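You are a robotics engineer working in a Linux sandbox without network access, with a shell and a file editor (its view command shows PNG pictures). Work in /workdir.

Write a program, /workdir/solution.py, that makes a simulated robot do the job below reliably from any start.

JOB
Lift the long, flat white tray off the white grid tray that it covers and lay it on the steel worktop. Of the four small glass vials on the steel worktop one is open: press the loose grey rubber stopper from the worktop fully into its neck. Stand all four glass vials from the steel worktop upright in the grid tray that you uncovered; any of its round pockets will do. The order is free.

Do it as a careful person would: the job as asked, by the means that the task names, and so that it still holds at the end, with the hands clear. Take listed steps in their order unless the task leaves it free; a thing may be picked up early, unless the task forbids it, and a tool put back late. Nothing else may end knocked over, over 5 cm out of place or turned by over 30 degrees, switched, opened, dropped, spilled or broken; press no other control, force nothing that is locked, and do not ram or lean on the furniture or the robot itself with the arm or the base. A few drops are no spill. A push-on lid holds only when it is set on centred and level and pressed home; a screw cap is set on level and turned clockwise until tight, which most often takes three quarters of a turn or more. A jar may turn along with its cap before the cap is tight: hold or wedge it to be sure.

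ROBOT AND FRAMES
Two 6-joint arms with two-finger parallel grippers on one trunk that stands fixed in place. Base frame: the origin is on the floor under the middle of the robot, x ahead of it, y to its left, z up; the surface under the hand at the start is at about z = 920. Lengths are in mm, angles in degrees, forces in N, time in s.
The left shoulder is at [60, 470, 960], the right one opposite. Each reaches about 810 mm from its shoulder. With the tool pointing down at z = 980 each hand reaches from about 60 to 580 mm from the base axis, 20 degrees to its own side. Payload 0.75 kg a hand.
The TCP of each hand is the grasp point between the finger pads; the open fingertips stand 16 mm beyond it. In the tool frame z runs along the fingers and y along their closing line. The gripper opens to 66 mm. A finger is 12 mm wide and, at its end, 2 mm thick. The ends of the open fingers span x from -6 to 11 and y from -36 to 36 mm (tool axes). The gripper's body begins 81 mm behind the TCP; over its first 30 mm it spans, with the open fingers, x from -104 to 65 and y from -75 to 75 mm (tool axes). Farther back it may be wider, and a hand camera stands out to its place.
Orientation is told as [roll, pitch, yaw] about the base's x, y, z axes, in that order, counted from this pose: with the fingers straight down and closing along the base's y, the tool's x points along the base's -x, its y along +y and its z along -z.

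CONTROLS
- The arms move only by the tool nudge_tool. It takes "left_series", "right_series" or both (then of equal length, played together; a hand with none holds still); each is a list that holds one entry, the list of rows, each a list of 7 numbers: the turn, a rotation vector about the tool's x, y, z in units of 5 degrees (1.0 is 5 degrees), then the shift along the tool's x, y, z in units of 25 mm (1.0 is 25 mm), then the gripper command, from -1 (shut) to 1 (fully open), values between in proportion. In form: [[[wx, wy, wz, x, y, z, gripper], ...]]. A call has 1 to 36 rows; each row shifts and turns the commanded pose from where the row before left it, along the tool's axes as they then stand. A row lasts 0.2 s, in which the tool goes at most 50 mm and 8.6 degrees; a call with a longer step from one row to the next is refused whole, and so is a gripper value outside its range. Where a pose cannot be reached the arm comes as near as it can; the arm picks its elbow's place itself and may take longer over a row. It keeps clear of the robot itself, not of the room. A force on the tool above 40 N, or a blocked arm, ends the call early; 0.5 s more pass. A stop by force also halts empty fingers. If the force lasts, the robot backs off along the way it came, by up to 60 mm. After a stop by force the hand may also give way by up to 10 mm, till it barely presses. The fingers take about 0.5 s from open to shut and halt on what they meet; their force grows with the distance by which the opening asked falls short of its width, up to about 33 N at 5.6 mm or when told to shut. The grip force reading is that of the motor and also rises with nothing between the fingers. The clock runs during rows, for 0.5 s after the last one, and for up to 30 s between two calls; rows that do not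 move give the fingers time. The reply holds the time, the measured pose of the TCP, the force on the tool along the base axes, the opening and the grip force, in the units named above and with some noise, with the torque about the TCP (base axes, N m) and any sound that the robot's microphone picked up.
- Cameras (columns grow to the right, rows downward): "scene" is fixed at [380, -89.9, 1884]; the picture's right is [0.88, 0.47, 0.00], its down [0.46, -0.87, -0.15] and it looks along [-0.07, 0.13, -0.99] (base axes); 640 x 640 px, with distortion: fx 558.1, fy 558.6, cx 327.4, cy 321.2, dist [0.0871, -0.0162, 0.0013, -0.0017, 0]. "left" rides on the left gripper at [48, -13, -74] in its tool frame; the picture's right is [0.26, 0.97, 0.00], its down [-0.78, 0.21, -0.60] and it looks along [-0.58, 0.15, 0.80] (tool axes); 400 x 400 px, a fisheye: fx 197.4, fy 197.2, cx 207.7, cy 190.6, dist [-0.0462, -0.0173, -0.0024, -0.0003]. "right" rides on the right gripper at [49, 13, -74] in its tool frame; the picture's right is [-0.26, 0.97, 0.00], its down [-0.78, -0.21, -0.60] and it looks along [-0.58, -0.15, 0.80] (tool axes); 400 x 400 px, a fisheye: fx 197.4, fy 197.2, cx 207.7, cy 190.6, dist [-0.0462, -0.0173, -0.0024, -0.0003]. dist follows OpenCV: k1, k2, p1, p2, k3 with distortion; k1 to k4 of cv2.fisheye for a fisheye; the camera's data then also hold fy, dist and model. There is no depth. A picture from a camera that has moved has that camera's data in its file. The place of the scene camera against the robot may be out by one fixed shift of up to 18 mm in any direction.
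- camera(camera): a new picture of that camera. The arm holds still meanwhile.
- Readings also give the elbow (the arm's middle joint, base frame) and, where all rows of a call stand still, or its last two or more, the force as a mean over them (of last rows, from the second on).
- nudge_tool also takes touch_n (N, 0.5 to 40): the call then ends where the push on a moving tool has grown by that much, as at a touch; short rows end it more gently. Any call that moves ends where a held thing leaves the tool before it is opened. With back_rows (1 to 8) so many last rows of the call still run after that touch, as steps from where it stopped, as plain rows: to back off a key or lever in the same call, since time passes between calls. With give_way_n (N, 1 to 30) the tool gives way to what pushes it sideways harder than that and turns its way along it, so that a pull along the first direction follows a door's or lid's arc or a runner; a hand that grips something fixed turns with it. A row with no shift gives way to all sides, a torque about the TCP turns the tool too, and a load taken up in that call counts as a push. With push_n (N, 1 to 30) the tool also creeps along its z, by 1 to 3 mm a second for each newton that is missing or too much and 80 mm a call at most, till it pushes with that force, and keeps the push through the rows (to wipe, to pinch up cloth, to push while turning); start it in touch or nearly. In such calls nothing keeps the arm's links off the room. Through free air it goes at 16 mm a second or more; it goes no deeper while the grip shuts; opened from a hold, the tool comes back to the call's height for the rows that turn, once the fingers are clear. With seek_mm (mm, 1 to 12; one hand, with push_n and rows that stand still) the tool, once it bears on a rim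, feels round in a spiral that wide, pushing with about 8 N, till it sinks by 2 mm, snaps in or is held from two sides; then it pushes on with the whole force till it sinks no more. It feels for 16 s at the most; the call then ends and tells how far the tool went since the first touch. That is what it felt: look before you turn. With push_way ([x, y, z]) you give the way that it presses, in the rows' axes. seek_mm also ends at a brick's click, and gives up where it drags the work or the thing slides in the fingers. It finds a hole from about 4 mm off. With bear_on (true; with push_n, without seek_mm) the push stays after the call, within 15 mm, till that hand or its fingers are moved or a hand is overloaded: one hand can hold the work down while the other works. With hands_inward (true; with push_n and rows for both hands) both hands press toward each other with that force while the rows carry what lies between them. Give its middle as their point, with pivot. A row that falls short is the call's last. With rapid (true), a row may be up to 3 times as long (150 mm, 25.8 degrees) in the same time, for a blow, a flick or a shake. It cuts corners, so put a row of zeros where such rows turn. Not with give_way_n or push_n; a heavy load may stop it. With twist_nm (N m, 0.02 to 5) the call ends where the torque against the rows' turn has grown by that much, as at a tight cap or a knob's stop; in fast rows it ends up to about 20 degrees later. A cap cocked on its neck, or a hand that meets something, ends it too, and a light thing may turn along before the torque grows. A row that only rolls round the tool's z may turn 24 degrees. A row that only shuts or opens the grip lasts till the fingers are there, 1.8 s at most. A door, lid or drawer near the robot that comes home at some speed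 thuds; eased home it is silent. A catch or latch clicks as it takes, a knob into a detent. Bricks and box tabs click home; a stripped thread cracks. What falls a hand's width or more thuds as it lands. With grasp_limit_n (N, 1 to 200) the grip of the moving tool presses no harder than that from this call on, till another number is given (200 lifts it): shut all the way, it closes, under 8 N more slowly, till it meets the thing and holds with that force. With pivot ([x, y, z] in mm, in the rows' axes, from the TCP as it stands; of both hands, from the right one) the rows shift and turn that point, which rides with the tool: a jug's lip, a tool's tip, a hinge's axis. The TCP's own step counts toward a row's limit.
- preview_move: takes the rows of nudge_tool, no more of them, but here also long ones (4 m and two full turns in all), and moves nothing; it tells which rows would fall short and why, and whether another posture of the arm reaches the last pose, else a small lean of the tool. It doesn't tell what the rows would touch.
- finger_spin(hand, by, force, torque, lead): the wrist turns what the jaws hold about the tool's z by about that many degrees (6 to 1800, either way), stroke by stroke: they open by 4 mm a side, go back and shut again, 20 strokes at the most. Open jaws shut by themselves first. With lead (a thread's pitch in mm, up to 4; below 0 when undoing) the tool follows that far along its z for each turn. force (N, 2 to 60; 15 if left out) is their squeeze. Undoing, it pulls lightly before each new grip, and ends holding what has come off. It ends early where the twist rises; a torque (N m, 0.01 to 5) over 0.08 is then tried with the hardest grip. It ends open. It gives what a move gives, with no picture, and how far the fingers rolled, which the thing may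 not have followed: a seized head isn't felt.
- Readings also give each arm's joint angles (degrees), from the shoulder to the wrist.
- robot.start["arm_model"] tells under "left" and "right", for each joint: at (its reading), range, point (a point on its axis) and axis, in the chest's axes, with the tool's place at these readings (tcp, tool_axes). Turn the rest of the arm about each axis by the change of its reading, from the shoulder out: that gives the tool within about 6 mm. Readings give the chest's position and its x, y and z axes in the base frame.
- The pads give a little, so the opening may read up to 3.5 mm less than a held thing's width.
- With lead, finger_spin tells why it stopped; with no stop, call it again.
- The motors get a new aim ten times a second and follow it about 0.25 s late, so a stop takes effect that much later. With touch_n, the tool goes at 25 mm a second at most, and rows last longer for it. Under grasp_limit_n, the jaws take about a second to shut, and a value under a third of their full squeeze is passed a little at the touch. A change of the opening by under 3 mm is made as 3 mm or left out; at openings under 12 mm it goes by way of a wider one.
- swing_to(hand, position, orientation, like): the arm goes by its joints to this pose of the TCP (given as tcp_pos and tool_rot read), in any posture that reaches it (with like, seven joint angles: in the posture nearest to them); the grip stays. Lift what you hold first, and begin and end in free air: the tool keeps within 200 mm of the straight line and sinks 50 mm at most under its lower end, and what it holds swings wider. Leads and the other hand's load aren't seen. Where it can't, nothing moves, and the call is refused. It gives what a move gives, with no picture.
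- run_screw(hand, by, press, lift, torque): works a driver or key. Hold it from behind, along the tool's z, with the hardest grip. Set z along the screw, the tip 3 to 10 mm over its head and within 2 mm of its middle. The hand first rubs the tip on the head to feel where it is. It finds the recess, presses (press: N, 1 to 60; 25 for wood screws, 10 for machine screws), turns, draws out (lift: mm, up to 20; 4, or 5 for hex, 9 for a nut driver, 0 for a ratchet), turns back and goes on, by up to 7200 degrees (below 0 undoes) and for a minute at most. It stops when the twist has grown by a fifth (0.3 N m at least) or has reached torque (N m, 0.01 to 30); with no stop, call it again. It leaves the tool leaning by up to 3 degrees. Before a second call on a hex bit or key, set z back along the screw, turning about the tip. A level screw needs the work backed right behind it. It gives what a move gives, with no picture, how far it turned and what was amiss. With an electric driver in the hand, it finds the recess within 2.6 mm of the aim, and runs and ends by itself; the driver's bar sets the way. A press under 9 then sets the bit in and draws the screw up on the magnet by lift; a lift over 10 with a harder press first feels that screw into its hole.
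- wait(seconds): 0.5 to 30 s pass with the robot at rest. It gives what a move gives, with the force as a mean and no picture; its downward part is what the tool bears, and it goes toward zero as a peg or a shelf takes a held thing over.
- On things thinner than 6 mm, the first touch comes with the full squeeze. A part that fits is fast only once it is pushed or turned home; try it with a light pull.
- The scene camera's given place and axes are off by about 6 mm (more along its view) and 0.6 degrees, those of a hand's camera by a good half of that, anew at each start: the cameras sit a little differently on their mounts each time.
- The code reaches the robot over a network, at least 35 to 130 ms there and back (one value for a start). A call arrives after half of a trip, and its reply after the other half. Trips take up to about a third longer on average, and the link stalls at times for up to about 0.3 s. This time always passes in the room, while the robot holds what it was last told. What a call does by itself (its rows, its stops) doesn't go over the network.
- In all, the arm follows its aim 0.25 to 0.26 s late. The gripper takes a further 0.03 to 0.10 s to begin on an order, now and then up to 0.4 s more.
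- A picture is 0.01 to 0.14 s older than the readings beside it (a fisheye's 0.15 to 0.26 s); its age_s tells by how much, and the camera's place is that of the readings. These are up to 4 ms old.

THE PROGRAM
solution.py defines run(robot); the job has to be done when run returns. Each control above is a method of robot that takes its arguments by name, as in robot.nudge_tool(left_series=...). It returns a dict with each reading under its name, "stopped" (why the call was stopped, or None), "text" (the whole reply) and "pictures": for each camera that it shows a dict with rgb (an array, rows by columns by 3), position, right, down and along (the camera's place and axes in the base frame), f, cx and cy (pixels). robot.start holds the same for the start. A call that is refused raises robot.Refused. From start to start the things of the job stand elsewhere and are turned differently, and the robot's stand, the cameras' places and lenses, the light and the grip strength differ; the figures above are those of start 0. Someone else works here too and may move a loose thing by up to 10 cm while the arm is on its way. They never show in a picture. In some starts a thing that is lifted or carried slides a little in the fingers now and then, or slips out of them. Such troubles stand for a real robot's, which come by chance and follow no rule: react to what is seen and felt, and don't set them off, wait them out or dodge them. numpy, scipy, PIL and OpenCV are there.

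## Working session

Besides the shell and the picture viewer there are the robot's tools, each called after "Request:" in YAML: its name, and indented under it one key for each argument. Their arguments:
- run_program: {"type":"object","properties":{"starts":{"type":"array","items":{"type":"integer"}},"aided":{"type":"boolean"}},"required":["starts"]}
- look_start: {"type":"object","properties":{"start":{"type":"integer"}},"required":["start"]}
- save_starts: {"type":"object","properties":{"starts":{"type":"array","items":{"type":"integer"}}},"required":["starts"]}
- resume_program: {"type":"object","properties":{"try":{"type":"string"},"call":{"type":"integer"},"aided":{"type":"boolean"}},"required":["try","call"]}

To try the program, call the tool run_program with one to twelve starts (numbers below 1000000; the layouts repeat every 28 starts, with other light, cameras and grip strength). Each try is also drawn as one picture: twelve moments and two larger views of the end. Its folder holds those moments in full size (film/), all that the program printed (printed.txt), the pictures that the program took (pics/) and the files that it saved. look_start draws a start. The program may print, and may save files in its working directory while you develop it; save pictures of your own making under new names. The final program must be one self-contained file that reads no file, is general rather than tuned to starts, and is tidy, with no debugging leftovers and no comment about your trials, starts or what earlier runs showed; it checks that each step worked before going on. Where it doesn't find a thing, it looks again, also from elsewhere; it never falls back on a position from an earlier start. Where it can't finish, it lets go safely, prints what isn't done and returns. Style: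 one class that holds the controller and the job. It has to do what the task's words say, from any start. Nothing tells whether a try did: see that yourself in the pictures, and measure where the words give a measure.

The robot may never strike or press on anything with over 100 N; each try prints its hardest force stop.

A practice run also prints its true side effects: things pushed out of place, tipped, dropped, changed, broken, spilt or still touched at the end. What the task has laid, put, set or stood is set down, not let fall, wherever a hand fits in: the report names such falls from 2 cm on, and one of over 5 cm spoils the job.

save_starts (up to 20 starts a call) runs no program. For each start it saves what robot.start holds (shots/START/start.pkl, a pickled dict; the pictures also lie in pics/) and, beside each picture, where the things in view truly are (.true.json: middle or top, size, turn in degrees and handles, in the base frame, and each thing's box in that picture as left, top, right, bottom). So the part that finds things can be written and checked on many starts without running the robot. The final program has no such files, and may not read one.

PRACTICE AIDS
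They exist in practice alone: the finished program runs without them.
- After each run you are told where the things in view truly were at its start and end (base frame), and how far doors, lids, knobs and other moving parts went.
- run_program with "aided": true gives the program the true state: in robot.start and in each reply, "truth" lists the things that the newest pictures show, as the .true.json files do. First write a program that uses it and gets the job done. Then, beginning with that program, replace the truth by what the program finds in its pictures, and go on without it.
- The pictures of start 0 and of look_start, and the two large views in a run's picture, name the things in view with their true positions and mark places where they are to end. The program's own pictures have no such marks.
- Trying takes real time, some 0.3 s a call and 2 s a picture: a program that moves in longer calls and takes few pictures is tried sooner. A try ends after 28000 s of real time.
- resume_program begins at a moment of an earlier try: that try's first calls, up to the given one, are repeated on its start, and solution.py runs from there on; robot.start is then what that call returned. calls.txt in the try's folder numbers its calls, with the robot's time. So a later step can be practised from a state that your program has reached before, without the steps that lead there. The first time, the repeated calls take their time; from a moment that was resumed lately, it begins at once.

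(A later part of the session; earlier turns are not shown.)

```bash
cd /workdir; ls; wc -l src/*.py dev/*.py; cat src/00_head.py src/10_motion.py
```

```text
__pycache__
dev
pics
runs
shots
solution.py
src
start0
v
    56 src/00_head.py
   306 src/10_motion.py
   221 src/20_eyes.py
   154 src/30_things.py
   138 src/40_plan.py
   421 src/50_job.py
    12 dev/aided.py
    65 dev/base.py
    12 dev/case.py
    13 dev/ds_add.py
    20 dev/ds_pocket.py
    17 dev/ds_scene.py
    10 dev/ds_shots.py
    26 dev/ds_take.py
    73 dev/geo.py
    48 dev/gridfit.py
    32 dev/harness.py
    29 dev/lint.py
    18 dev/mkres.py
    19 dev/mont.py
    71 dev/off.py
    15 dev/slides.py
    12 dev/story.py
    25 dev/t_fill.py
    24 dev/t_find.py
    27 dev/t_shots.py
  1864 total
"""Uncover the grid tray, stopper the open vial and stand all four vials in the grid.

Lengths are in mm and poses are 4x4 matrices in the base frame. The arms' readings are off by
some degrees, so each arm is first calibrated on the grid tray's pockets and each hand camera on
its own fingers. Things are found from above, then measured from close by just before use.
"""
from types import SimpleNamespace

import cv2
import numpy as np
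from scipy import ndimage, optimize
from scipy.spatial.transform import Rotation

HANDS = ("left", "right")
UP = np.array([0.0, 0.0, 1.0])
JOINTS = [0, 1, 3, 4, 5, 6]
WAIST, SHOULDER, ELBOW, FOREARM, WRIST, ROLL = range(6)
# How far a joint's aim lies from the joint while it turns backward and forward (degrees).
SLACK = [[-0.22, -2.5, -0.4, -0.25, -0.38, -0.3], [0.22, -0.4, 0.5, 0.25, 0.38, 0.3]]
SHAKE = [0.6, 0, 0, 0, 1.2, 0]
ARM_LENGTH = 594.0
WRIST_CENTRE = np.array([0.0, 0.0, -200.0])
FULL_OPENING = 66.0
# Cross-sections of a finger in the tool frame: z, x from and to, y from and to beyond the opening.
FINGER = np.array([[16.7, -1.1, 8.5, 0, 2.8], [-6, -9.3, 13, 2.2, 12.1], [-22, -15, 15, 3.8, 22],
                   [-36, -20, 17, 5.2, 32], [-50, -25, 19, 6.6, 44], [-66, -31, 22, 8.2, 48]])
FINGERTIPS = np.array([3.6, 0.0, 16.7])
FINGER_TAPER = 0.1

WORKTOP = 920.0
WORK_CENTRE, WORK_HALF = np.array([450.0, 50.0]), np.array([250.0, 670.0])
TRAVEL_HEIGHT = WORKTOP + 100
GRID_HALF, GRID_HEIGHT = np.array([116.0, 110.0]), 28.0
GRID_TOP = WORKTOP + GRID_HEIGHT
TRAY_HALF, TRAY_HEIGHT, TRAY_RIM, TRAY_WALL = np.array([47.0, 161.0]), 18.0, 9.5, 20.0
POCKETS = np.array([[36.4 * row, 32.5 * (column - 2.5), 0] for row in range(-2, 3) for column in range(6)])
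POCKET_RADIUS, POCKET_DEPTH = 14.4, 16.0
OPEN, CLOSED, STOPPER, TRAY, NECK = "open vial", "stoppered vial", "stopper", "white tray", "open vial's neck"
KINDS = OPEN, CLOSED, STOPPER
AT_START, AT_END = {OPEN: 1, CLOSED: 3, STOPPER: 1}, {OPEN: 0, CLOSED: 4, STOPPER: 0}
VIAL_RADIUS, VIAL_HEIGHT = 12.5, 48.0
STOPPER_RADIUS, STOPPER_HEIGHT, FLANGE = 9.5, 10.0, 3.0
HEIGHT = {OPEN: VIAL_HEIGHT, CLOSED: VIAL_HEIGHT + FLANGE, STOPPER: STOPPER_HEIGHT, TRAY: TRAY_HEIGHT}
# How high above its foot the fingertips take a thing, and their opening around it and on it.
GRIP = {OPEN: 27.0, CLOSED: 27.0, STOPPER: 5.5, TRAY: 5.0}
AROUND = {OPEN: 40.0, CLOSED: 40.0, STOPPER: 34.0, TRAY: 42.0}
SQUEEZE = {OPEN: 16.0, CLOSED: 16.0, STOPPER: 11.0, TRAY: 13.0}
# A stopper that only rests in the neck stands this much higher than one that is pressed home.
PROUD = 2.0
# Views of the grid for calibration: swing and least lean (degrees), and distance.
VIEWPOINTS = [(0, 20, 135), (-30, 20, 110), (25, 15, 125), (-15, 10, 100), (10, 35, 120)]
ROUNDS, SETBACKS = 30, 8

Setback = RuntimeError


class VialJob:
    """The controller of both arms, the eyes, and the steps of the job."""

    def __init__(self, robot):
        self.robot = robot
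        self.reading = robot.start
        self.arms = {hand: self.describe_arm(hand) for hand in HANDS}
        self.scene_correction = np.eye(4)
        self.grid = self.tray = None
        self.things, self.bare_places, self.used_pockets = [], [], []
        self.empty_pockets = self.stoppered = None
        self.snapped = False

    @property
    def worktop(self):
        return self.grid[2, 3] - GRID_HEIGHT

    # ---------------------------------------------------------------- geometry

    @staticmethod
    def turn(vector):
        return cv2.Rodrigues(np.asarray(vector, float))[0]

    @staticmethod
    def turn_vector(matrix):
        return Rotation.from_matrix(matrix).as_rotvec()

    @staticmethod
    def pose(position, axes):
        u, _, vt = np.linalg.svd(np.asarray(axes, float))
        result = np.eye(4)
        result[:3, :3], result[:3, 3] = u @ vt, position
        return result

    @staticmethod
    def apply(pose, points):
        return np.asarray(points, float) @ pose[:3, :3].T + pose[:3, 3]

    @staticmethod
    def shifted(pose, by):
        result = pose.copy()
        result[:3, 3] += by
        return result

    def tool_pose(self, point, heading, lean, local=(0, 0, 0)):
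        """The pose that leans the fingers towards `heading` and puts their `local` at `point`."""
        axes = Rotation.from_euler("yz", [-lean, heading], degrees=True).as_matrix() * [-1, 1, -1]
        return self.pose(np.asarray(point, float) - axes @ local, axes)

    def between(self, start, goal, share):
        turn = self.turn_vector(goal[:3, :3] @ start[:3, :3].T)
        position = start[:3, 3] + share * (goal[:3, 3] - start[:3, 3])
        return self.pose(position, self.turn(share * turn) @ start[:3, :3])

    def gap(self, start, goal):
        """The distance (mm) and the angle (degrees) between two poses."""
        angle = np.linalg.norm(self.turn_vector(goal[:3, :3] @ start[:3, :3].T))
        return np.linalg.norm(goal[:3, 3] - start[:3, 3]), np.degrees(angle)

    # ---------------------------------------------------------------- kinematics

    def describe_arm(self, hand):
        model = self.reading["arm_model"][hand]
        chest = np.array(self.reading["chest position"])
        axes = np.array(model["axis"])[JOINTS]
        tool = self.pose(chest + model["tcp"], np.transpose(model["tool_axes"]))
        camera = np.linalg.inv(tool) @ self.camera_pose(self.reading["pictures"][hand])
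        return SimpleNamespace(
            hand=hand, rest=np.radians(model["at"])[JOINTS], limits=np.radians(model["range"])[JOINTS],
            points=chest + np.array(model["point"])[JOINTS], tool=tool,
            axes=axes / np.linalg.norm(axes, axis=1, keepdims=True), camera=camera, mount=camera,
            mount_by_fingers=camera, offsets=np.zeros(6), slack=np.radians(SLACK), aim=None, opening=FULL_OPENING,
            sightings=[], load=None)

    def camera_pose(self, picture):
        return self.pose(picture["position"],
                         np.transpose([picture["right"], picture["down"], picture["along"]]))

    def forward(self, arm, angles):
        """The tool's pose and the Jacobian at these joint angles."""
        chain = np.eye(4)
        points, axes = np.zeros((6, 3)), np.zeros((6, 3))
        for j in range(6):
            points[j], axes[j] = self.apply(chain, arm.points[j]), chain[:3, :3] @ arm.axes[j]
            link = np.eye(4)
            link[:3, :3] = self.turn(arm.axes[j] * (angles[j] - arm.rest[j]))
            link[:3, 3] = arm.points[j] - link[:3, :3] @ arm.points[j]
            chain = chain @ link
        tool = chain @ arm.tool
        return tool, np.vstack([np.cross(axes, tool[:3, 3] - points).T, axes.T])

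    def inverse(self, arm, goal, angles):
        """The joint angles near `angles` that give this pose, or None."""
        angles = np.array(angles)
        for _ in range(40):
            tool, jacobian = self.forward(arm, angles)
            error = np.r_[goal[:3, 3] - tool[:3, 3], self.turn_vector(goal[:3, :3] @ tool[:3, :3].T)]
            if np.abs(error[:3]).max() < 0.01 and np.abs(error[3:]).max() < 1e-4:
                return angles
            step = np.linalg.lstsq(jacobian, error, rcond=None)[0]
            angles += step * min(1.0, 0.25 / np.abs(step).max())
        return None

    def read_angles(self, arm):
        """The joint angles as read, made finer with the tool's read pose."""
        coarse = np.radians(self.reading[f"{arm.hand}_joint angles"])[JOINTS]
        axes = Rotation.from_euler("xyz", self.reading[f"{arm.hand}_tool_rot"], degrees=True).as_matrix()
        fine = self.inverse(arm, self.pose(self.reading[f"{arm.hand}_tcp_pos"], axes * [-1, 1, -1]), coarse)
        return coarse if fine is None else fine

    def angles(self, arm):
        """The true joint angles."""
        return self.read_angles(arm) + arm.offsets

    def where(self, arm):
        """The tool's true pose."""
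        return self.forward(arm, self.angles(arm))[0]

    def tool_point(self, arm, angles, local):
        """Where the tool's point `local` is at these angles, and how each joint moves it."""
        tool, jacobian = self.forward(arm, angles)
        point = self.apply(tool, local)
        return point, jacobian[:3] + np.cross(jacobian[3:].T, point - tool[:3, 3]).T

    def at_height(self, arm, angles, local, height):
        """These angles with the shoulder turned until the tool's point `local` is at `height`."""
        angles = angles.copy()
        for _ in range(3):
            point, jacobian = self.tool_point(arm, angles, local)
            angles[SHOULDER] += (height - point[2]) / jacobian[2, SHOULDER]
        return angles

    @staticmethod
    def bearing(arm, point):
        """The direction from the shoulder to a point, in degrees."""
        return np.degrees(np.arctan2(*(point - arm.points[SHOULDER])[1::-1]))

    def solve(self, arm, goal):
        """True joint angles for this pose that are well inside the arm's ranges, or None."""
        if np.linalg.norm(self.apply(goal, WRIST_CENTRE) - arm.points[SHOULDER]) > ARM_LENGTH:
            return None
        angles = np.radians([0.0, 25, 55, 0, 85, 0])
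        swing = self.bearing(arm, goal[:3, 3]) - self.bearing(arm, arm.tool[:3, 3])
        angles[WAIST] = arm.rest[WAIST] + np.radians(swing) * arm.axes[WAIST, 2]
        angles = self.inverse(arm, goal, angles)
        if angles is None:
            return None
        read, room = angles - arm.offsets, np.radians([5, 5, 28, 80, 125, 60])
        inside = (read > arm.limits[:, 0] + room).all() and (read < arm.limits[:, 1] - np.radians(5)).all()
        return angles if inside else None

    # ---------------------------------------------------------------- motion

    def send(self, arm, aims, grips=None, **options):
        """Command a row for each of these joint aims; False if the arm was stopped."""
        rows, last = [], self.forward(arm, arm.aim)[0]
        for aim, opening in zip(aims, grips or [arm.opening] * len(aims)):
            goal = self.forward(arm, aim)[0]
            distance, angle = self.gap(last, goal)
            parts, start = int(max(distance / 48, angle / 8.2)) + 1, last
            for part in range(1, parts + 1):
                stop = self.between(start, goal, part / parts)
                step = np.linalg.inv(last) @ stop
                rows.append([*np.degrees(self.turn_vector(step[:3, :3])) / 5, *step[:3, 3] / 25,
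                             2 * opening / FULL_OPENING - 1])
                last = stop
            arm.aim, arm.opening = aim.copy(), opening
        for first in range(0, len(rows), 36):
            series = {f"{arm.hand}_series": [np.array(rows[first:first + 36]).tolist()]}
            self.reading = self.robot.nudge_tool(**series, **options)
            self.snapped |= "snap" in self.reading["text"]
            if self.reading["stopped"] or "out of reach" in self.reading["text"]:
                self.relax(arm)
                return False
        return True

    def relax(self, arm):
        """Put the aim amid each joint's slack, where the arm stands still and presses on nothing."""
        arm.aim = self.read_angles(arm) + arm.slack.mean(axis=0)
        goal = self.forward(arm, arm.aim)[0]
        angles = Rotation.from_matrix(goal[:3, :3] * [-1, 1, -1]).as_euler("xyz", degrees=True)
        self.reading = self.robot.swing_to(hand=arm.hand, position=goal[:3, 3].tolist(),
                                           orientation=angles.tolist())

    def grip(self, arm, *openings):
        """Order these openings one after the other; gives the width that the fingers reach."""
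        openings = [*openings, openings[-1], openings[-1]]
        self.send(arm, [arm.aim] * len(openings), openings)
        return self.width(arm)

    def width(self, arm):
        return self.reading[f"{arm.hand}_gripper_width"]

    def follow(self, arm, path):
        """Lead the joints along `path`, taking up their slack, and leave them relaxed at its end."""
        path = np.vstack([self.angles(arm), path]) - arm.offsets
        middle = arm.slack.mean(axis=0)
        leads, run, lead = [], np.zeros(6), middle
        for step in np.diff(path, axis=0):
            moving = np.abs(step) > np.radians(0.004)
            lead = np.where(moving, np.where(step > 0, arm.slack[1], arm.slack[0]), lead)
            run = np.where(step * run < 0, step, run + step)
            leads.append(lead)
        aims = [path[0] + (leads[0] + 2 * middle) / 3, path[0] + (5 * leads[0] + middle) / 6]
        aims += list(path[1:] + leads)
        aims += [aims[-1], path[-1] + (lead + middle) / 2, path[-1] + middle]
        if not self.send(arm, aims):
            raise Setback("the arm was stopped on its way")
        missed = np.clip(path[-1] - self.read_angles(arm), -0.01, 0.01) * (np.abs(run) > np.radians(2))
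        arm.slack += 0.2 * missed

    def shares(self, start, goal, speed):
        """How far along a smooth move between two poses each row is, at `speed` mm a row."""
        distance, angle = self.gap(start, goal)
        count = int(1.5 * max(distance / speed, angle / 7)) + 3
        return (1 - np.cos(np.pi * np.arange(1, count + 1) / count)) / 2

    def carry(self, arm, goal, speed=22.0):
        """Move the tool in a straight line to this pose."""
        path = [self.angles(arm)]
        start = self.forward(arm, path[0])[0]
        for share in self.shares(start, goal, speed):
            path.append(self.inverse(arm, self.between(start, goal, share), path[-1]))
            if path[-1] is None:
                raise Setback("a straight move leaves the arm's reach")
        self.follow(arm, path[1:])

    def travel(self, arm, goal):
        """Go to these joint angles: up first, then across above everything, and down last."""
        def lifted(angles):
            height = self.tool_point(arm, angles, FINGERTIPS)[0][2]
            return self.at_height(arm, angles, FINGERTIPS, max(height, TRAVEL_HEIGHT))

        start, path = self.angles(arm), []
        corners = [start, lifted(start), lifted(goal), goal]
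        for leg, (first, last) in enumerate(zip(corners, corners[1:])):
            if np.abs(last - first).max() > 1e-3:
                shares = self.shares(self.forward(arm, first)[0], self.forward(arm, last)[0], 36 if leg == 1 else 20)
                steps = [first + share * (last - first) for share in shares]
                path += [lifted(step) for step in steps] if leg == 1 else steps
        if path:
            self.follow(arm, path)

    def park(self):
        """Draw both hands back, clear of the worktop and of the view from above."""
        for arm in self.arms.values():
            spot = np.array([130.0, np.sign(arm.points[SHOULDER, 1]) * 230, WORKTOP + 200])
            if np.linalg.norm(self.where(arm)[:3, 3] - spot) > 30:
                self.travel(arm, self.solve(arm, self.tool_pose(spot, self.bearing(arm, spot), 0)))
                self.relax(arm)

    def line_up(self, arm, local, target, tolerance=0.5):
        """Shift the hand until lowering it would bring the tool's point `local` onto `target`.

        The waist and the wrist do the shifting, with a dying shake that frees them from friction.
        Each try ends a little off at random, so later tries correct less and ask for less.
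        """
        joints, tries = [WAIST, WRIST], np.zeros(6)
        base = self.read_angles(arm) + arm.slack.mean(axis=0)
        for attempt in range(12):
            landing, jacobian = self.tool_point(arm, self.at_height(arm, self.angles(arm), local, target[2]), local)
            miss, allowed = (target - landing)[:2], tolerance + 0.08 * attempt
            if np.linalg.norm(miss) < allowed:
                return
            change = np.zeros(6)
            change[joints] = np.linalg.solve(jacobian[:2, joints], miss)
            needed = np.abs(change) * np.linalg.norm(jacobian[:2], axis=0) > 0.7 * allowed
            if not needed.any():
                return
            tries += needed
            base = base + needed * change * np.where(tries > 1, 0.5, 1.0)
            aim, shake = np.where(needed, base, arm.aim), np.radians(SHAKE) * needed
            self.send(arm, [aim + shake * (1 - row / 8) * (-1) ** row for row in range(9)])
        raise Setback("the hand could not be lined up")

    def go_to_height(self, arm, local, height, tolerance=0.6, wary=9.0):
        """Raise or lower the tool's point `local` by the shoulder alone, which hardly shifts it.

        The last `wary` mm of a way down go in small steps and end at a light touch.
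        Gives by how much the point stays above `height`.
        """
        def remaining():
            point, jacobian = self.tool_point(arm, self.angles(arm), local)
            return point[2] - height, -jacobian[2, SHOULDER]

        above, lever = remaining()
        down, goal = above > 0, arm.aim.copy()
        lead = arm.slack[int(down), SHOULDER]
        step, free_lag = max(0, above - wary) if down else above, lead * lever + 7
        goal[SHOULDER] = self.read_angles(arm)[SHOULDER] + lead
        for _ in range(20 if down else 4):
            if (above if down else -above) < tolerance:
                break
            goal[SHOULDER] += step / lever
            count = int(abs(goal - arm.aim)[SHOULDER] * lever / 6) + 2
            shares = np.sin(np.pi / 2 * np.arange(1, count + 1) / count)
            if not self.send(arm, [arm.aim + share * (goal - arm.aim) for share in shares]):
                break
            before, (above, lever) = above, remaining()
            lag = (goal - self.read_angles(arm))[SHOULDER] * lever
            if 1 < step <= 2.5 and before - above > 0.75 * step:
                free_lag = lag
            if down and lag > free_lag + 4:
                break
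            step = min(2.5, above)
        return remaining()[0]
```

```bash
cd /workdir; cat src/20_eyes.py src/30_things.py
```

```text
    # ---------------------------------------------------------------- pictures

    def look(self, arm=None):
        """A new picture from this arm's camera, or from above, with the camera's true pose."""
        name = arm.hand if arm else "scene"
        if arm:
            self.reading = self.robot.wait(seconds=0.5)
        picture = self.robot.camera(camera=name)["pictures"][name]
        gray = picture["rgb"].astype(np.float32).mean(axis=2)
        view = SimpleNamespace(picture=picture, arm=arm, pose=self.camera_pose(picture),
                               gray=cv2.GaussianBlur(gray, (0, 0), 0.6), clear=np.ones_like(gray))
        if arm:
            view.angles, view.opening = self.read_angles(arm), self.width(arm)
            view.tool = self.forward(arm, view.angles + arm.offsets)[0]
            view.pose = view.tool @ arm.mount
            view.clear = self.clear_part(view)
        else:
            view.pose = self.scene_correction @ view.pose
        slope = cv2.Sobel(view.gray, -1, 1, 0, scale=0.125) + 1j * cv2.Sobel(view.gray, -1, 0, 1, scale=0.125)
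        faint = np.maximum(2.5, cv2.GaussianBlur(view.gray, (0, 0), 8) / 40)
        grain = slope ** 2 / (np.abs(slope) ** 2 + faint ** 2) * view.clear
        view.grain = np.dstack([grain.real, grain.imag]).astype(np.float32)
        view.edges, view.white = np.abs(grain).astype(np.float32), np.percentile(view.gray, 98)
        return view

    def project(self, view, points, pose=None):
        """The pixels of these points as complex numbers, column + 1j * row."""
        pose = view.pose if pose is None else pose
        local = (points - pose[:3, 3]) @ pose[:3, :3]
        across, depth = local[..., 0] + 1j * local[..., 1], local[..., 2]
        lens = view.picture
        k = lens["dist"]
        if lens["model"] == "fisheye":
            radius = np.abs(across) + 1e-9
            angle = np.minimum(np.arctan2(radius, depth), 1.5)
            flat = across / radius * angle * np.polyval([*k[3::-1], 1], angle ** 2)
        else:
            flat = across / depth
            square, skew = np.abs(flat) ** 2, k[3] + 1j * k[2]
            flat = flat * np.polyval([k[4], k[1], k[0], 1], square) + 2 * skew * square + np.conj(skew) * flat ** 2
        return lens["f"] * flat.real + lens["cx"] + 1j * (lens["fy"] * flat.imag + lens["cy"])

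    @staticmethod
    def sample(image, pixels):
        """The image's values at these pixels, 0 outside it."""
        count = pixels.size
        table = np.resize(pixels.astype(np.complex64), (count // 1024 + 1, 1024))
        values = cv2.remap(image, table.view(np.float32).reshape(-1, 1024, 2), None, cv2.INTER_LINEAR)
        return values.reshape(table.size, -1)[:count].reshape(pixels.shape + image.shape[2:])

    def clear_part(self, view):
        """1 where a hand's picture shows the room, 0 on the fingers and outside the lens."""
        clear = np.zeros_like(view.gray)
        cv2.circle(clear, (round(view.picture["cx"]), round(view.picture["cy"])), 192, 1, -1)
        for side in (-1, 1):
            for near, far in zip(FINGER[:-1], FINGER[1:]):
                corners = self.finger_corners(np.array([near, far]), view.opening, side)
                pixels = self.project(view, corners.reshape(-1, 3), view.arm.mount)
                hull = cv2.convexHull(np.round(np.c_[pixels.real, pixels.imag]).astype(np.int32))
                cv2.fillConvexPoly(clear, hull, 0)
        return cv2.erode(clear, np.ones((3, 3)))

    @staticmethod
    def finger_corners(sections, opening, side):
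        """The corners, in the tool frame, of these cross-sections of one finger."""
        corners = np.stack([sections[:, [x, y, 0]] for x in (1, 2) for y in (3, 4)], axis=1)
        return (corners + [0, opening / 2, 0]) * [1, side, 1]

    # ---------------------------------------------------------------- outlines

    @staticmethod
    def arc(radius, height, count, first=0, last=360):
        """Short strokes (count x 2 ends x 3) along a level circle, counter-clockwise."""
        angles = np.radians(first + (last - first) * (np.arange(count) + 0.5) / count)[:, None] + [-0.02, 0.02]
        return np.stack([radius * np.cos(angles), radius * np.sin(angles), np.full_like(angles, height)], axis=-1)

    @staticmethod
    def line(start, end, count):
        """Short strokes (count x 2 ends x 3) along a straight line."""
        shares = ((np.arange(count) + 0.5) / count)[:, None, None] + np.array([[-0.005], [0.005]])
        return np.asarray(start, float) + shares * np.subtract(end, start)

    def likeness(self, view, strokes):
        """How well edges in the picture run along each of these strokes, from -1 to 1."""
        ends = self.project(view, strokes)
        way = ends[..., 1] - ends[..., 0]
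        way = (way / (np.abs(way) + 1e-9)) ** 2
        grain = self.sample(view.grain, ends.mean(axis=-1))
        return -grain[..., 0] * way.real - grain[..., 1] * way.imag

    def snap(self, view, ends, reach, mask):
        """The edge next to each projected stroke that is brighter on the stroke's right."""
        way = ends[:, 1] - ends[:, 0]
        middles, normals = ends.mean(axis=1), 1j * way / np.abs(way)
        steps = np.arange(-reach - 1, reach + 1.01, 0.25)
        pixels = middles[:, None] + steps * normals[:, None]
        profile = self.sample(view.gray, pixels)
        rise = profile[:, 4:] - profile[:, :-4]
        best = rise[:, 2:-2].argmax(axis=1) + 2
        before, peak, after = (rise[np.arange(len(rise)), best + step] for step in (-2, 0, 2))
        offset = steps[best + 2] + np.clip(0.25 * (before - after) / (before - 2 * peak + after - 1e-6), -0.5, 0.5)
        found = (peak > 6) & (peak >= before) & (peak >= after) & (self.sample(mask, pixels).min(axis=1) > 0.5)
        return middles + offset * normals, normals, found

    def fit_edges(self, view, ends_at, spread, reaches, mask=None):
        """Fit the numbers, expected within `spread` of 0, from which `ends_at` projects an outline.

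        Gives the numbers and which strokes then lie on an edge.
        """
        spread = np.r_[spread, 0.4]
        scaled = np.zeros(len(spread))
        for reach in reaches:
            edges, normals, found = self.snap(view, ends_at((scaled * spread)[:-1]), reach,
                                              view.clear if mask is None else mask)

            def misses(trial):
                *numbers, blur = trial * spread
                return ((ends_at(np.array(numbers)).mean(axis=1) - edges) / normals).real + blur

            for _ in range(3):
                miss = misses(scaled)
                slopes = np.stack([misses(scaled + step) - miss for step in 1e-3 * np.eye(len(spread))], axis=1) * 1e3
                weights = found / (1 + (miss / (reach / 3)) ** 2) / 0.3
                scaled -= np.linalg.solve(slopes.T * weights @ slopes + np.eye(len(spread)),
                                          slopes.T @ (weights * miss) + scaled)
        return (scaled * spread)[:-1], found & (np.abs(misses(scaled)) < 0.7)

    def nudged(self, pose, change, about):
        """`pose` turned about a point by change[3:] (radians) and shifted by change[:3]."""
        turn = self.turn(change[3:])
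        return self.pose(about + turn @ (pose[:3, 3] - about) + change[:3], turn @ pose[:3, :3])

    # ---------------------------------------------------------------- the grid and calibration

    def spot_grid(self, view, near, span, tilts, yaws):
        """Search the picture for the pattern of pockets; gives the grid's pose as it appears."""
        pitch, best = 2.5, (0.0, None)
        xs, ys = (np.arange(-half - 125, half + 125, pitch) for half in span)
        plane = np.stack(np.meshgrid(xs, ys, [0.0], indexing="ij"), axis=-1)[:, :, 0]
        within = (np.abs(plane[..., :2]) <= span).all(axis=-1)
        reachable = self.apply(near, plane)[..., 0] < WORK_CENTRE[0] + WORK_HALF[0]
        radii = np.hypot(*np.mgrid[-8:9, -8:9]) * pitch
        for tilt in [(0, 0, 0, a, b, 0) for a in np.radians(tilts) for b in np.radians(tilts)]:
            frame = self.nudged(near, np.array(tilt), near[:3, 3])
            pixels = self.project(view, self.apply(frame, plane))
            top = np.log(self.sample(view.gray, pixels) + 10)
            around = cv2.erode(cv2.dilate(top, np.ones((3, 3))), np.uint8(np.abs(radii - 16.3) < 1.3))
            pocket = np.clip(around - cv2.dilate(top, np.uint8(radii < 7)), 0, 0.1) * 10
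            pocket *= reachable & (self.sample(view.clear, pixels) > 0.5)
            for yaw in np.radians(yaws):
                pattern = np.zeros((101, 101), np.float32)
                cells = np.round(POCKETS @ self.turn(yaw * UP).T / pitch).astype(int) + 50
                pattern[cells[:, 0], cells[:, 1]] = 1
                score = cv2.filter2D(cv2.GaussianBlur(pocket, (0, 0), 1), -1, pattern) * within
                cell = np.unravel_index(score.argmax(), score.shape)
                if score[cell] > best[0]:
                    best = score[cell], frame @ self.pose(plane[cell], self.turn(yaw * UP))
        return best[1]

    def fit_grid(self, view, guess, reaches=(6, 4, 3, 2, 1.5)):
        """The grid's pose as it appears in this picture, from the rims of its pockets, or None."""
        if guess is None:
            return None
        rims = (POCKETS[:, None, None] + self.arc(POCKET_RADIUS, 0, 20)).reshape(-1, 2, 3)
        change, on_edge = self.fit_edges(
            view, lambda c: self.project(view, self.apply(self.nudged(guess, c, guess[:3, 3]), rims)),
            [5, 5, 5] + [0.05 if view.arm else 0.01] * 3, reaches)
        view.pockets = on_edge.reshape(len(POCKETS), -1).mean(axis=1)
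        return self.nudged(guess, change, guess[:3, 3]) if (view.pockets > 0.5).sum() >= 7 else None

    def finger_edges(self, opening):
        """Strokes along the fingers' outlines as a hand camera sees them, bright side right."""
        corners = np.array([[-18, 4.6, -30], [-2.8, 0.5, 12], [0.3, 0.07, 16.7], [5.6, 0.07, 16.7],
                            [8.9, 3.7, 14], [13, 12.1, -6]]) + [0, opening / 2, 0]
        strokes = np.vstack([self.line(*corners[i:i + 2], count) for i, count in ((0, 15), (2, 4), (4, 11))])
        return np.vstack([strokes[:, ::-1], strokes * [1, -1, 1]])

    def calibrate_mount(self, arm, views):
        """Find where the camera sits on the hand, from its fingers at several openings."""
        strokes = [self.finger_edges(view.opening) for view in views]
        shifts = np.stack(np.meshgrid(*[np.arange(-14, 14.1, 1.0)] * 3), axis=-1).reshape(-1, 3)
        score = -0.002 * (shifts ** 2).sum(axis=1)
        for view, edges in zip(views, strokes):
            ends = self.project(view, edges[::2] - shifts[:, None, None], arm.camera)
            side = 2j * np.exp(1j * np.angle(ends[..., 1] - ends[..., 0]))
            bright, dark = (self.sample(view.gray, ends[..., 0] + sign * side) for sign in (1, -1))
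            score += np.clip((bright - dark) / 60, -0.5, 1).sum(axis=1)
        start = self.shifted(arm.camera, shifts[score.argmax()])
        changes = []
        for view, edges in zip(views, strokes):
            change, on_edge = self.fit_edges(
                view, lambda c: self.project(view, edges, self.nudged(start, c, FINGERTIPS)),
                [2, 2, 2, 0.003, 0.003, 0.003], (3, 2, 1.5), mask=np.ones_like(view.gray))
            if min(on_edge[:30].sum(), on_edge[30:].sum()) >= 15:
                changes.append(change)
        if changes:
            arm.mount = arm.mount_by_fingers = self.nudged(start, np.median(changes, axis=0), FINGERTIPS)
        return bool(changes)

    def calibrate(self):
        """Fit the grid's pose, the joints' offsets and the cameras' mounts to all sightings."""
        arms = list(self.arms.values())
        spread = np.r_[np.radians([0.8, 0.5, 0.5, 3, 3, 3]), 0.3, 0.3, 0.3, np.radians([0.35] * 3)]

        def misses(numbers):
            self.grid = self.pose([*numbers[:2], GRID_TOP + numbers[2]], self.turn(numbers[3] * UP))
            result = [[numbers[2] / 1.5], numbers[4:]]
            for arm, errors in zip(arms, numbers[4:].reshape(2, 12) * spread):
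                arm.offsets, arm.mount = errors[:6], self.nudged(arm.mount_by_fingers, errors[6:], FINGERTIPS)
                for angles, camera in arm.sightings:
                    tool = self.forward(arm, angles + arm.offsets)[0]
                    error = np.linalg.inv(tool) @ self.grid @ camera @ np.linalg.inv(arm.mount)
                    result += [(self.apply(error, [0, 0, 80]) - [0, 0, 80]) / 0.5,
                               self.turn_vector(error[:3, :3]) / np.radians(0.25)]
            return np.concatenate(result)

        guess = np.r_[self.grid[:2, 3], 0, self.turn_vector(self.grid[:3, :3])[2], np.zeros(24)]
        best = optimize.least_squares(misses, guess, loss="soft_l1", f_scale=2, ftol=1e-4,
                                      x_scale=[1, 1, 1, 0.003] + [1] * 24)
        return misses(best.x)[25:]

    # ---------------------------------------------------------------- vials and the stopper

    def shape(self, kind):
        """The outline of a round thing whose foot is the origin and whose x points at the camera."""
        def sides(bottom, count):
            return [self.line([0, y, bottom], [0, y, 31], count) for y in (-12.2, 12.2)]

        def near(radius, height, count):
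            return [self.arc(radius, height, count, -90, 90)]

        def far(radius, height, count, span=90):
            return [self.arc(radius, height, count, 180 - span, 180 + span)]

        if kind == NECK:
            return np.vstack(sides(22, 4) + near(8, 45, 10) + far(6.5, 38, 8, 60) + far(10, 48, 6, 60))
        parts = [] if kind == STOPPER else sides(2, 6) + near(12.1, 1, 13)
        if kind == OPEN:
            return np.vstack(parts + near(10, 44, 8) + far(10, 47.5, 8) + far(6.3, 48, 4))
        top = HEIGHT[kind]
        return np.vstack(parts + near(9.4, top - 2.4, 12) + far(9.25, top - 0.5, 12) + far(4.25, top, 3, 70))

    @staticmethod
    def facing(view, strokes, feet, axes=UP):
        """These strokes set on each foot and axis, and turned towards the camera."""
        across = np.cross(axes, view.pose[:3, 3] - feet)
        across /= np.linalg.norm(across, axis=-1, keepdims=True)
        frames = np.stack(np.broadcast_arrays(np.cross(across, axes), across, axes), axis=-2)
        points = strokes.reshape(-1, 3) @ frames + feet[..., None, :]
        return points.reshape(points.shape[:-2] + strokes.shape)

    def rate(self, view, kind, feet, axes=UP):
        """How well a thing of this kind on each foot agrees with the picture."""
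        return self.likeness(view, self.facing(view, self.shape(kind), feet, axes)).mean(axis=-1)

    @staticmethod
    def lattice(centre, span, pitch):
        """Level points at this pitch within `span` (x and y) of the centre."""
        xs, ys = (np.arange(-(half // pitch), half // pitch + 1) * pitch for half in np.broadcast_to(span, 2))
        return centre + np.stack(np.meshgrid(xs, ys, [0.0], indexing="ij"), axis=-1)[:, :, 0]

    def outside(self, pose, half, points):
        """How far these points lie outside a rectangle, seen from above."""
        return (np.abs(self.apply(np.linalg.inv(pose), points)[..., :2]) - half).max(axis=-1)

    def measure(self, views, kind, foot, span):
        """The foot within `span` of `foot` that fits these pictures best, and how well the last one fits.

        Several pictures also tell its height.
        """
        level, rise = foot[2], 2.4 * (len(views) > 1)
        for reach, pitch in ((span, 0.6), (0.6, 0.2)):
            heights = np.arange(-rise, rise + 0.01, pitch)[:, None, None] * UP
            feet = (self.lattice(foot, reach + 0.01, pitch).reshape(-1, 3) + heights).reshape(-1, 3)
            scores = [self.rate(view, kind, feet) for view in views]
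            best = np.argmax(np.mean(scores, axis=0) - 0.02 * (feet[:, 2] - level) ** 2)
            foot, rise = feet[best], rise / 4
        return foot, scores[-1][best]

    def shades(self, view, image, foot, *arc):
        """The image's values along an arc round the axis of a thing that stands on this foot."""
        return self.sample(image, self.project(view, self.facing(view, self.arc(*arc), foot).mean(axis=1)))

    def doubt(self, view, kind, foot):
        """How much the shades of a thing, against those around it, speak against its kind."""
        top = HEIGHT[kind]
        around = np.median(self.shades(view, view.gray, foot, 30, top / 2, 24)) + 1
        light = np.sqrt(around * view.white)
        doubts = [self.shades(view, view.edges, foot, 30, top / 2, 24).mean() - 0.36]
        if kind == OPEN:
            doubts.append(1.5 * (0.67 - np.median(self.shades(view, view.gray, foot, 8, top, 12)) / light))
        else:
            doubts.append(1.5 * (np.percentile(self.shades(view, view.gray, foot, 6, top, 12), 90) / light - 0.53))
        if kind == STOPPER:
            doubts.append(0.7 - np.percentile(self.shades(view, view.gray, foot, 13, top - 1, 16), 20) / around)
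        else:
            doubts.append(self.shades(view, view.gray, foot, 11, 2, 8, -80, 80).mean() / light - 0.68)
        return 2 * np.clip(doubts, 0, None).sum()

    def candidates(self, view, centre, span):
        """What may be a vial or a stopper on the worktop within `span` of the centre, best first."""
        pitch, found = 1.2 if view.arm else 2.0, []
        feet = self.lattice(np.r_[centre[:2], self.worktop], span, pitch)
        free = (self.outside(self.grid, GRID_HALF, feet) > 6) & (self.outside(self.tray, TRAY_HALF, feet) > 6)
        free &= self.sample(cv2.blur(view.edges, (15, 15)), self.project(view, feet)) > (0 if view.arm else 0.14)
        batches = np.array_split(feet[free], free.sum() // 2000 + 1)
        for kind in KINDS:
            scores = np.zeros(free.shape)
            scores[free] = np.concatenate([self.rate(view, kind, batch) for batch in batches])
            for foot in feet[(scores == ndimage.maximum_filter(scores, 7)) & (scores > 0.35)]:
                foot, score = self.measure([view], kind, foot, pitch)
                score -= self.doubt(view, kind, foot)
                score -= 0.15 * sum(np.linalg.norm(foot - place) < 6 for place in self.bare_places)
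                if score > 0.42:
                    found.append(SimpleNamespace(kind=kind, foot=foot, score=score, pocket=None))
        return sorted(found, key=lambda thing: -thing.score - 0.3 * (thing.kind != STOPPER))

    def find_things(self, view, centre, span):
        """Add to the known things the best candidates for those that are missing."""
        def footprint(thing):
            return self.project(view, thing.foot + np.outer([0, 0.5, 1], HEIGHT[thing.kind] * UP))

        for new in self.candidates(view, centre, span):
            size = np.abs(np.diff(self.project(view, new.foot + np.outer([0, 1], [18, 0, 0]))))
            apart = all(np.linalg.norm(new.foot - old.foot) > 20
                        and np.abs(footprint(new)[:, None] - footprint(old)).min() > size * (not view.arm)
                        for old in self.things)
            if apart and self.missing(new.kind):
                self.things.append(new)

    def missing(self, kind):
        """How many things of this kind there are besides the known ones."""
        known = sum(thing.kind == kind for thing in self.things)
        return (AT_END if self.stoppered else AT_START)[kind] - known

    # ---------------------------------------------------------------- the white tray

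    def tray_outline(self):
        strokes = []
        for inset, z in ((0, TRAY_HEIGHT), (TRAY_RIM, TRAY_HEIGHT), (TRAY_WALL, 11)):
            x, y = TRAY_HALF - inset
            for sign in (-1, 1):
                strokes += [self.line([sign * x, 10 - y, z], [sign * x, y - 10, z], 10),
                            self.line([8 - x, sign * y, z], [x - 8, sign * y, z], 5)]
        return np.vstack(strokes)

    def settled(self, tray):
        """The tray at this place and turn as it rests: on the grid, on the worktop, or from one to the other."""
        yaw = np.arctan2(tray[1, 0], tray[0, 0])
        level, length = self.pose([*tray[:2, 3], self.worktop], self.turn(yaw * UP)), TRAY_HALF[1]
        bottom = self.lattice(np.zeros(3), TRAY_HALF - 3, 2)
        borne = bottom[self.outside(self.grid, GRID_HALF, self.apply(level, bottom)) < 0, 1]
        if not len(borne):
            return level
        if borne.min() <= 0 <= borne.max():
            return self.shifted(level, GRID_HEIGHT * UP)
        edge = borne[np.abs(borne).argmin()]
        slope = GRID_HEIGHT / (abs(edge) + length)
        return level @ self.pose(slope * length * UP, self.turn([np.sign(edge) * slope, 0, 0]))

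    def find_tray(self, view, near, span, turns):
        """The best pose of the tray's foot within `span` and `turns` degrees of `near`, and its fit."""
        outline = self.tray_outline()
        for reach, pitch, turn, step in ((span, 2.5, turns, 1.5), (10, 2, 1.0, 1.0), (2.5, 0.8, 1.0, 0.5)):
            near = self.settled(near)
            feet, best = self.lattice(near[:3, 3], reach, pitch).reshape(-1, 3), (-1.0, near)
            for yaw in np.radians(np.arange(-turn, turn + 0.01, step)):
                axes = self.turn(yaw * UP) @ near[:3, :3]
                scores = self.likeness(view, feet[:, None, None] + outline @ axes.T).mean(axis=-1)
                if scores.max() > best[0]:
                    best = scores.max(), self.pose(feet[scores.argmax()], axes)
            near = best[1]
        shown = self.sample(view.clear, self.project(view, self.apply(near, outline))).mean()
        return self.settled(near), best[0] / max(shown, 0.15)
```

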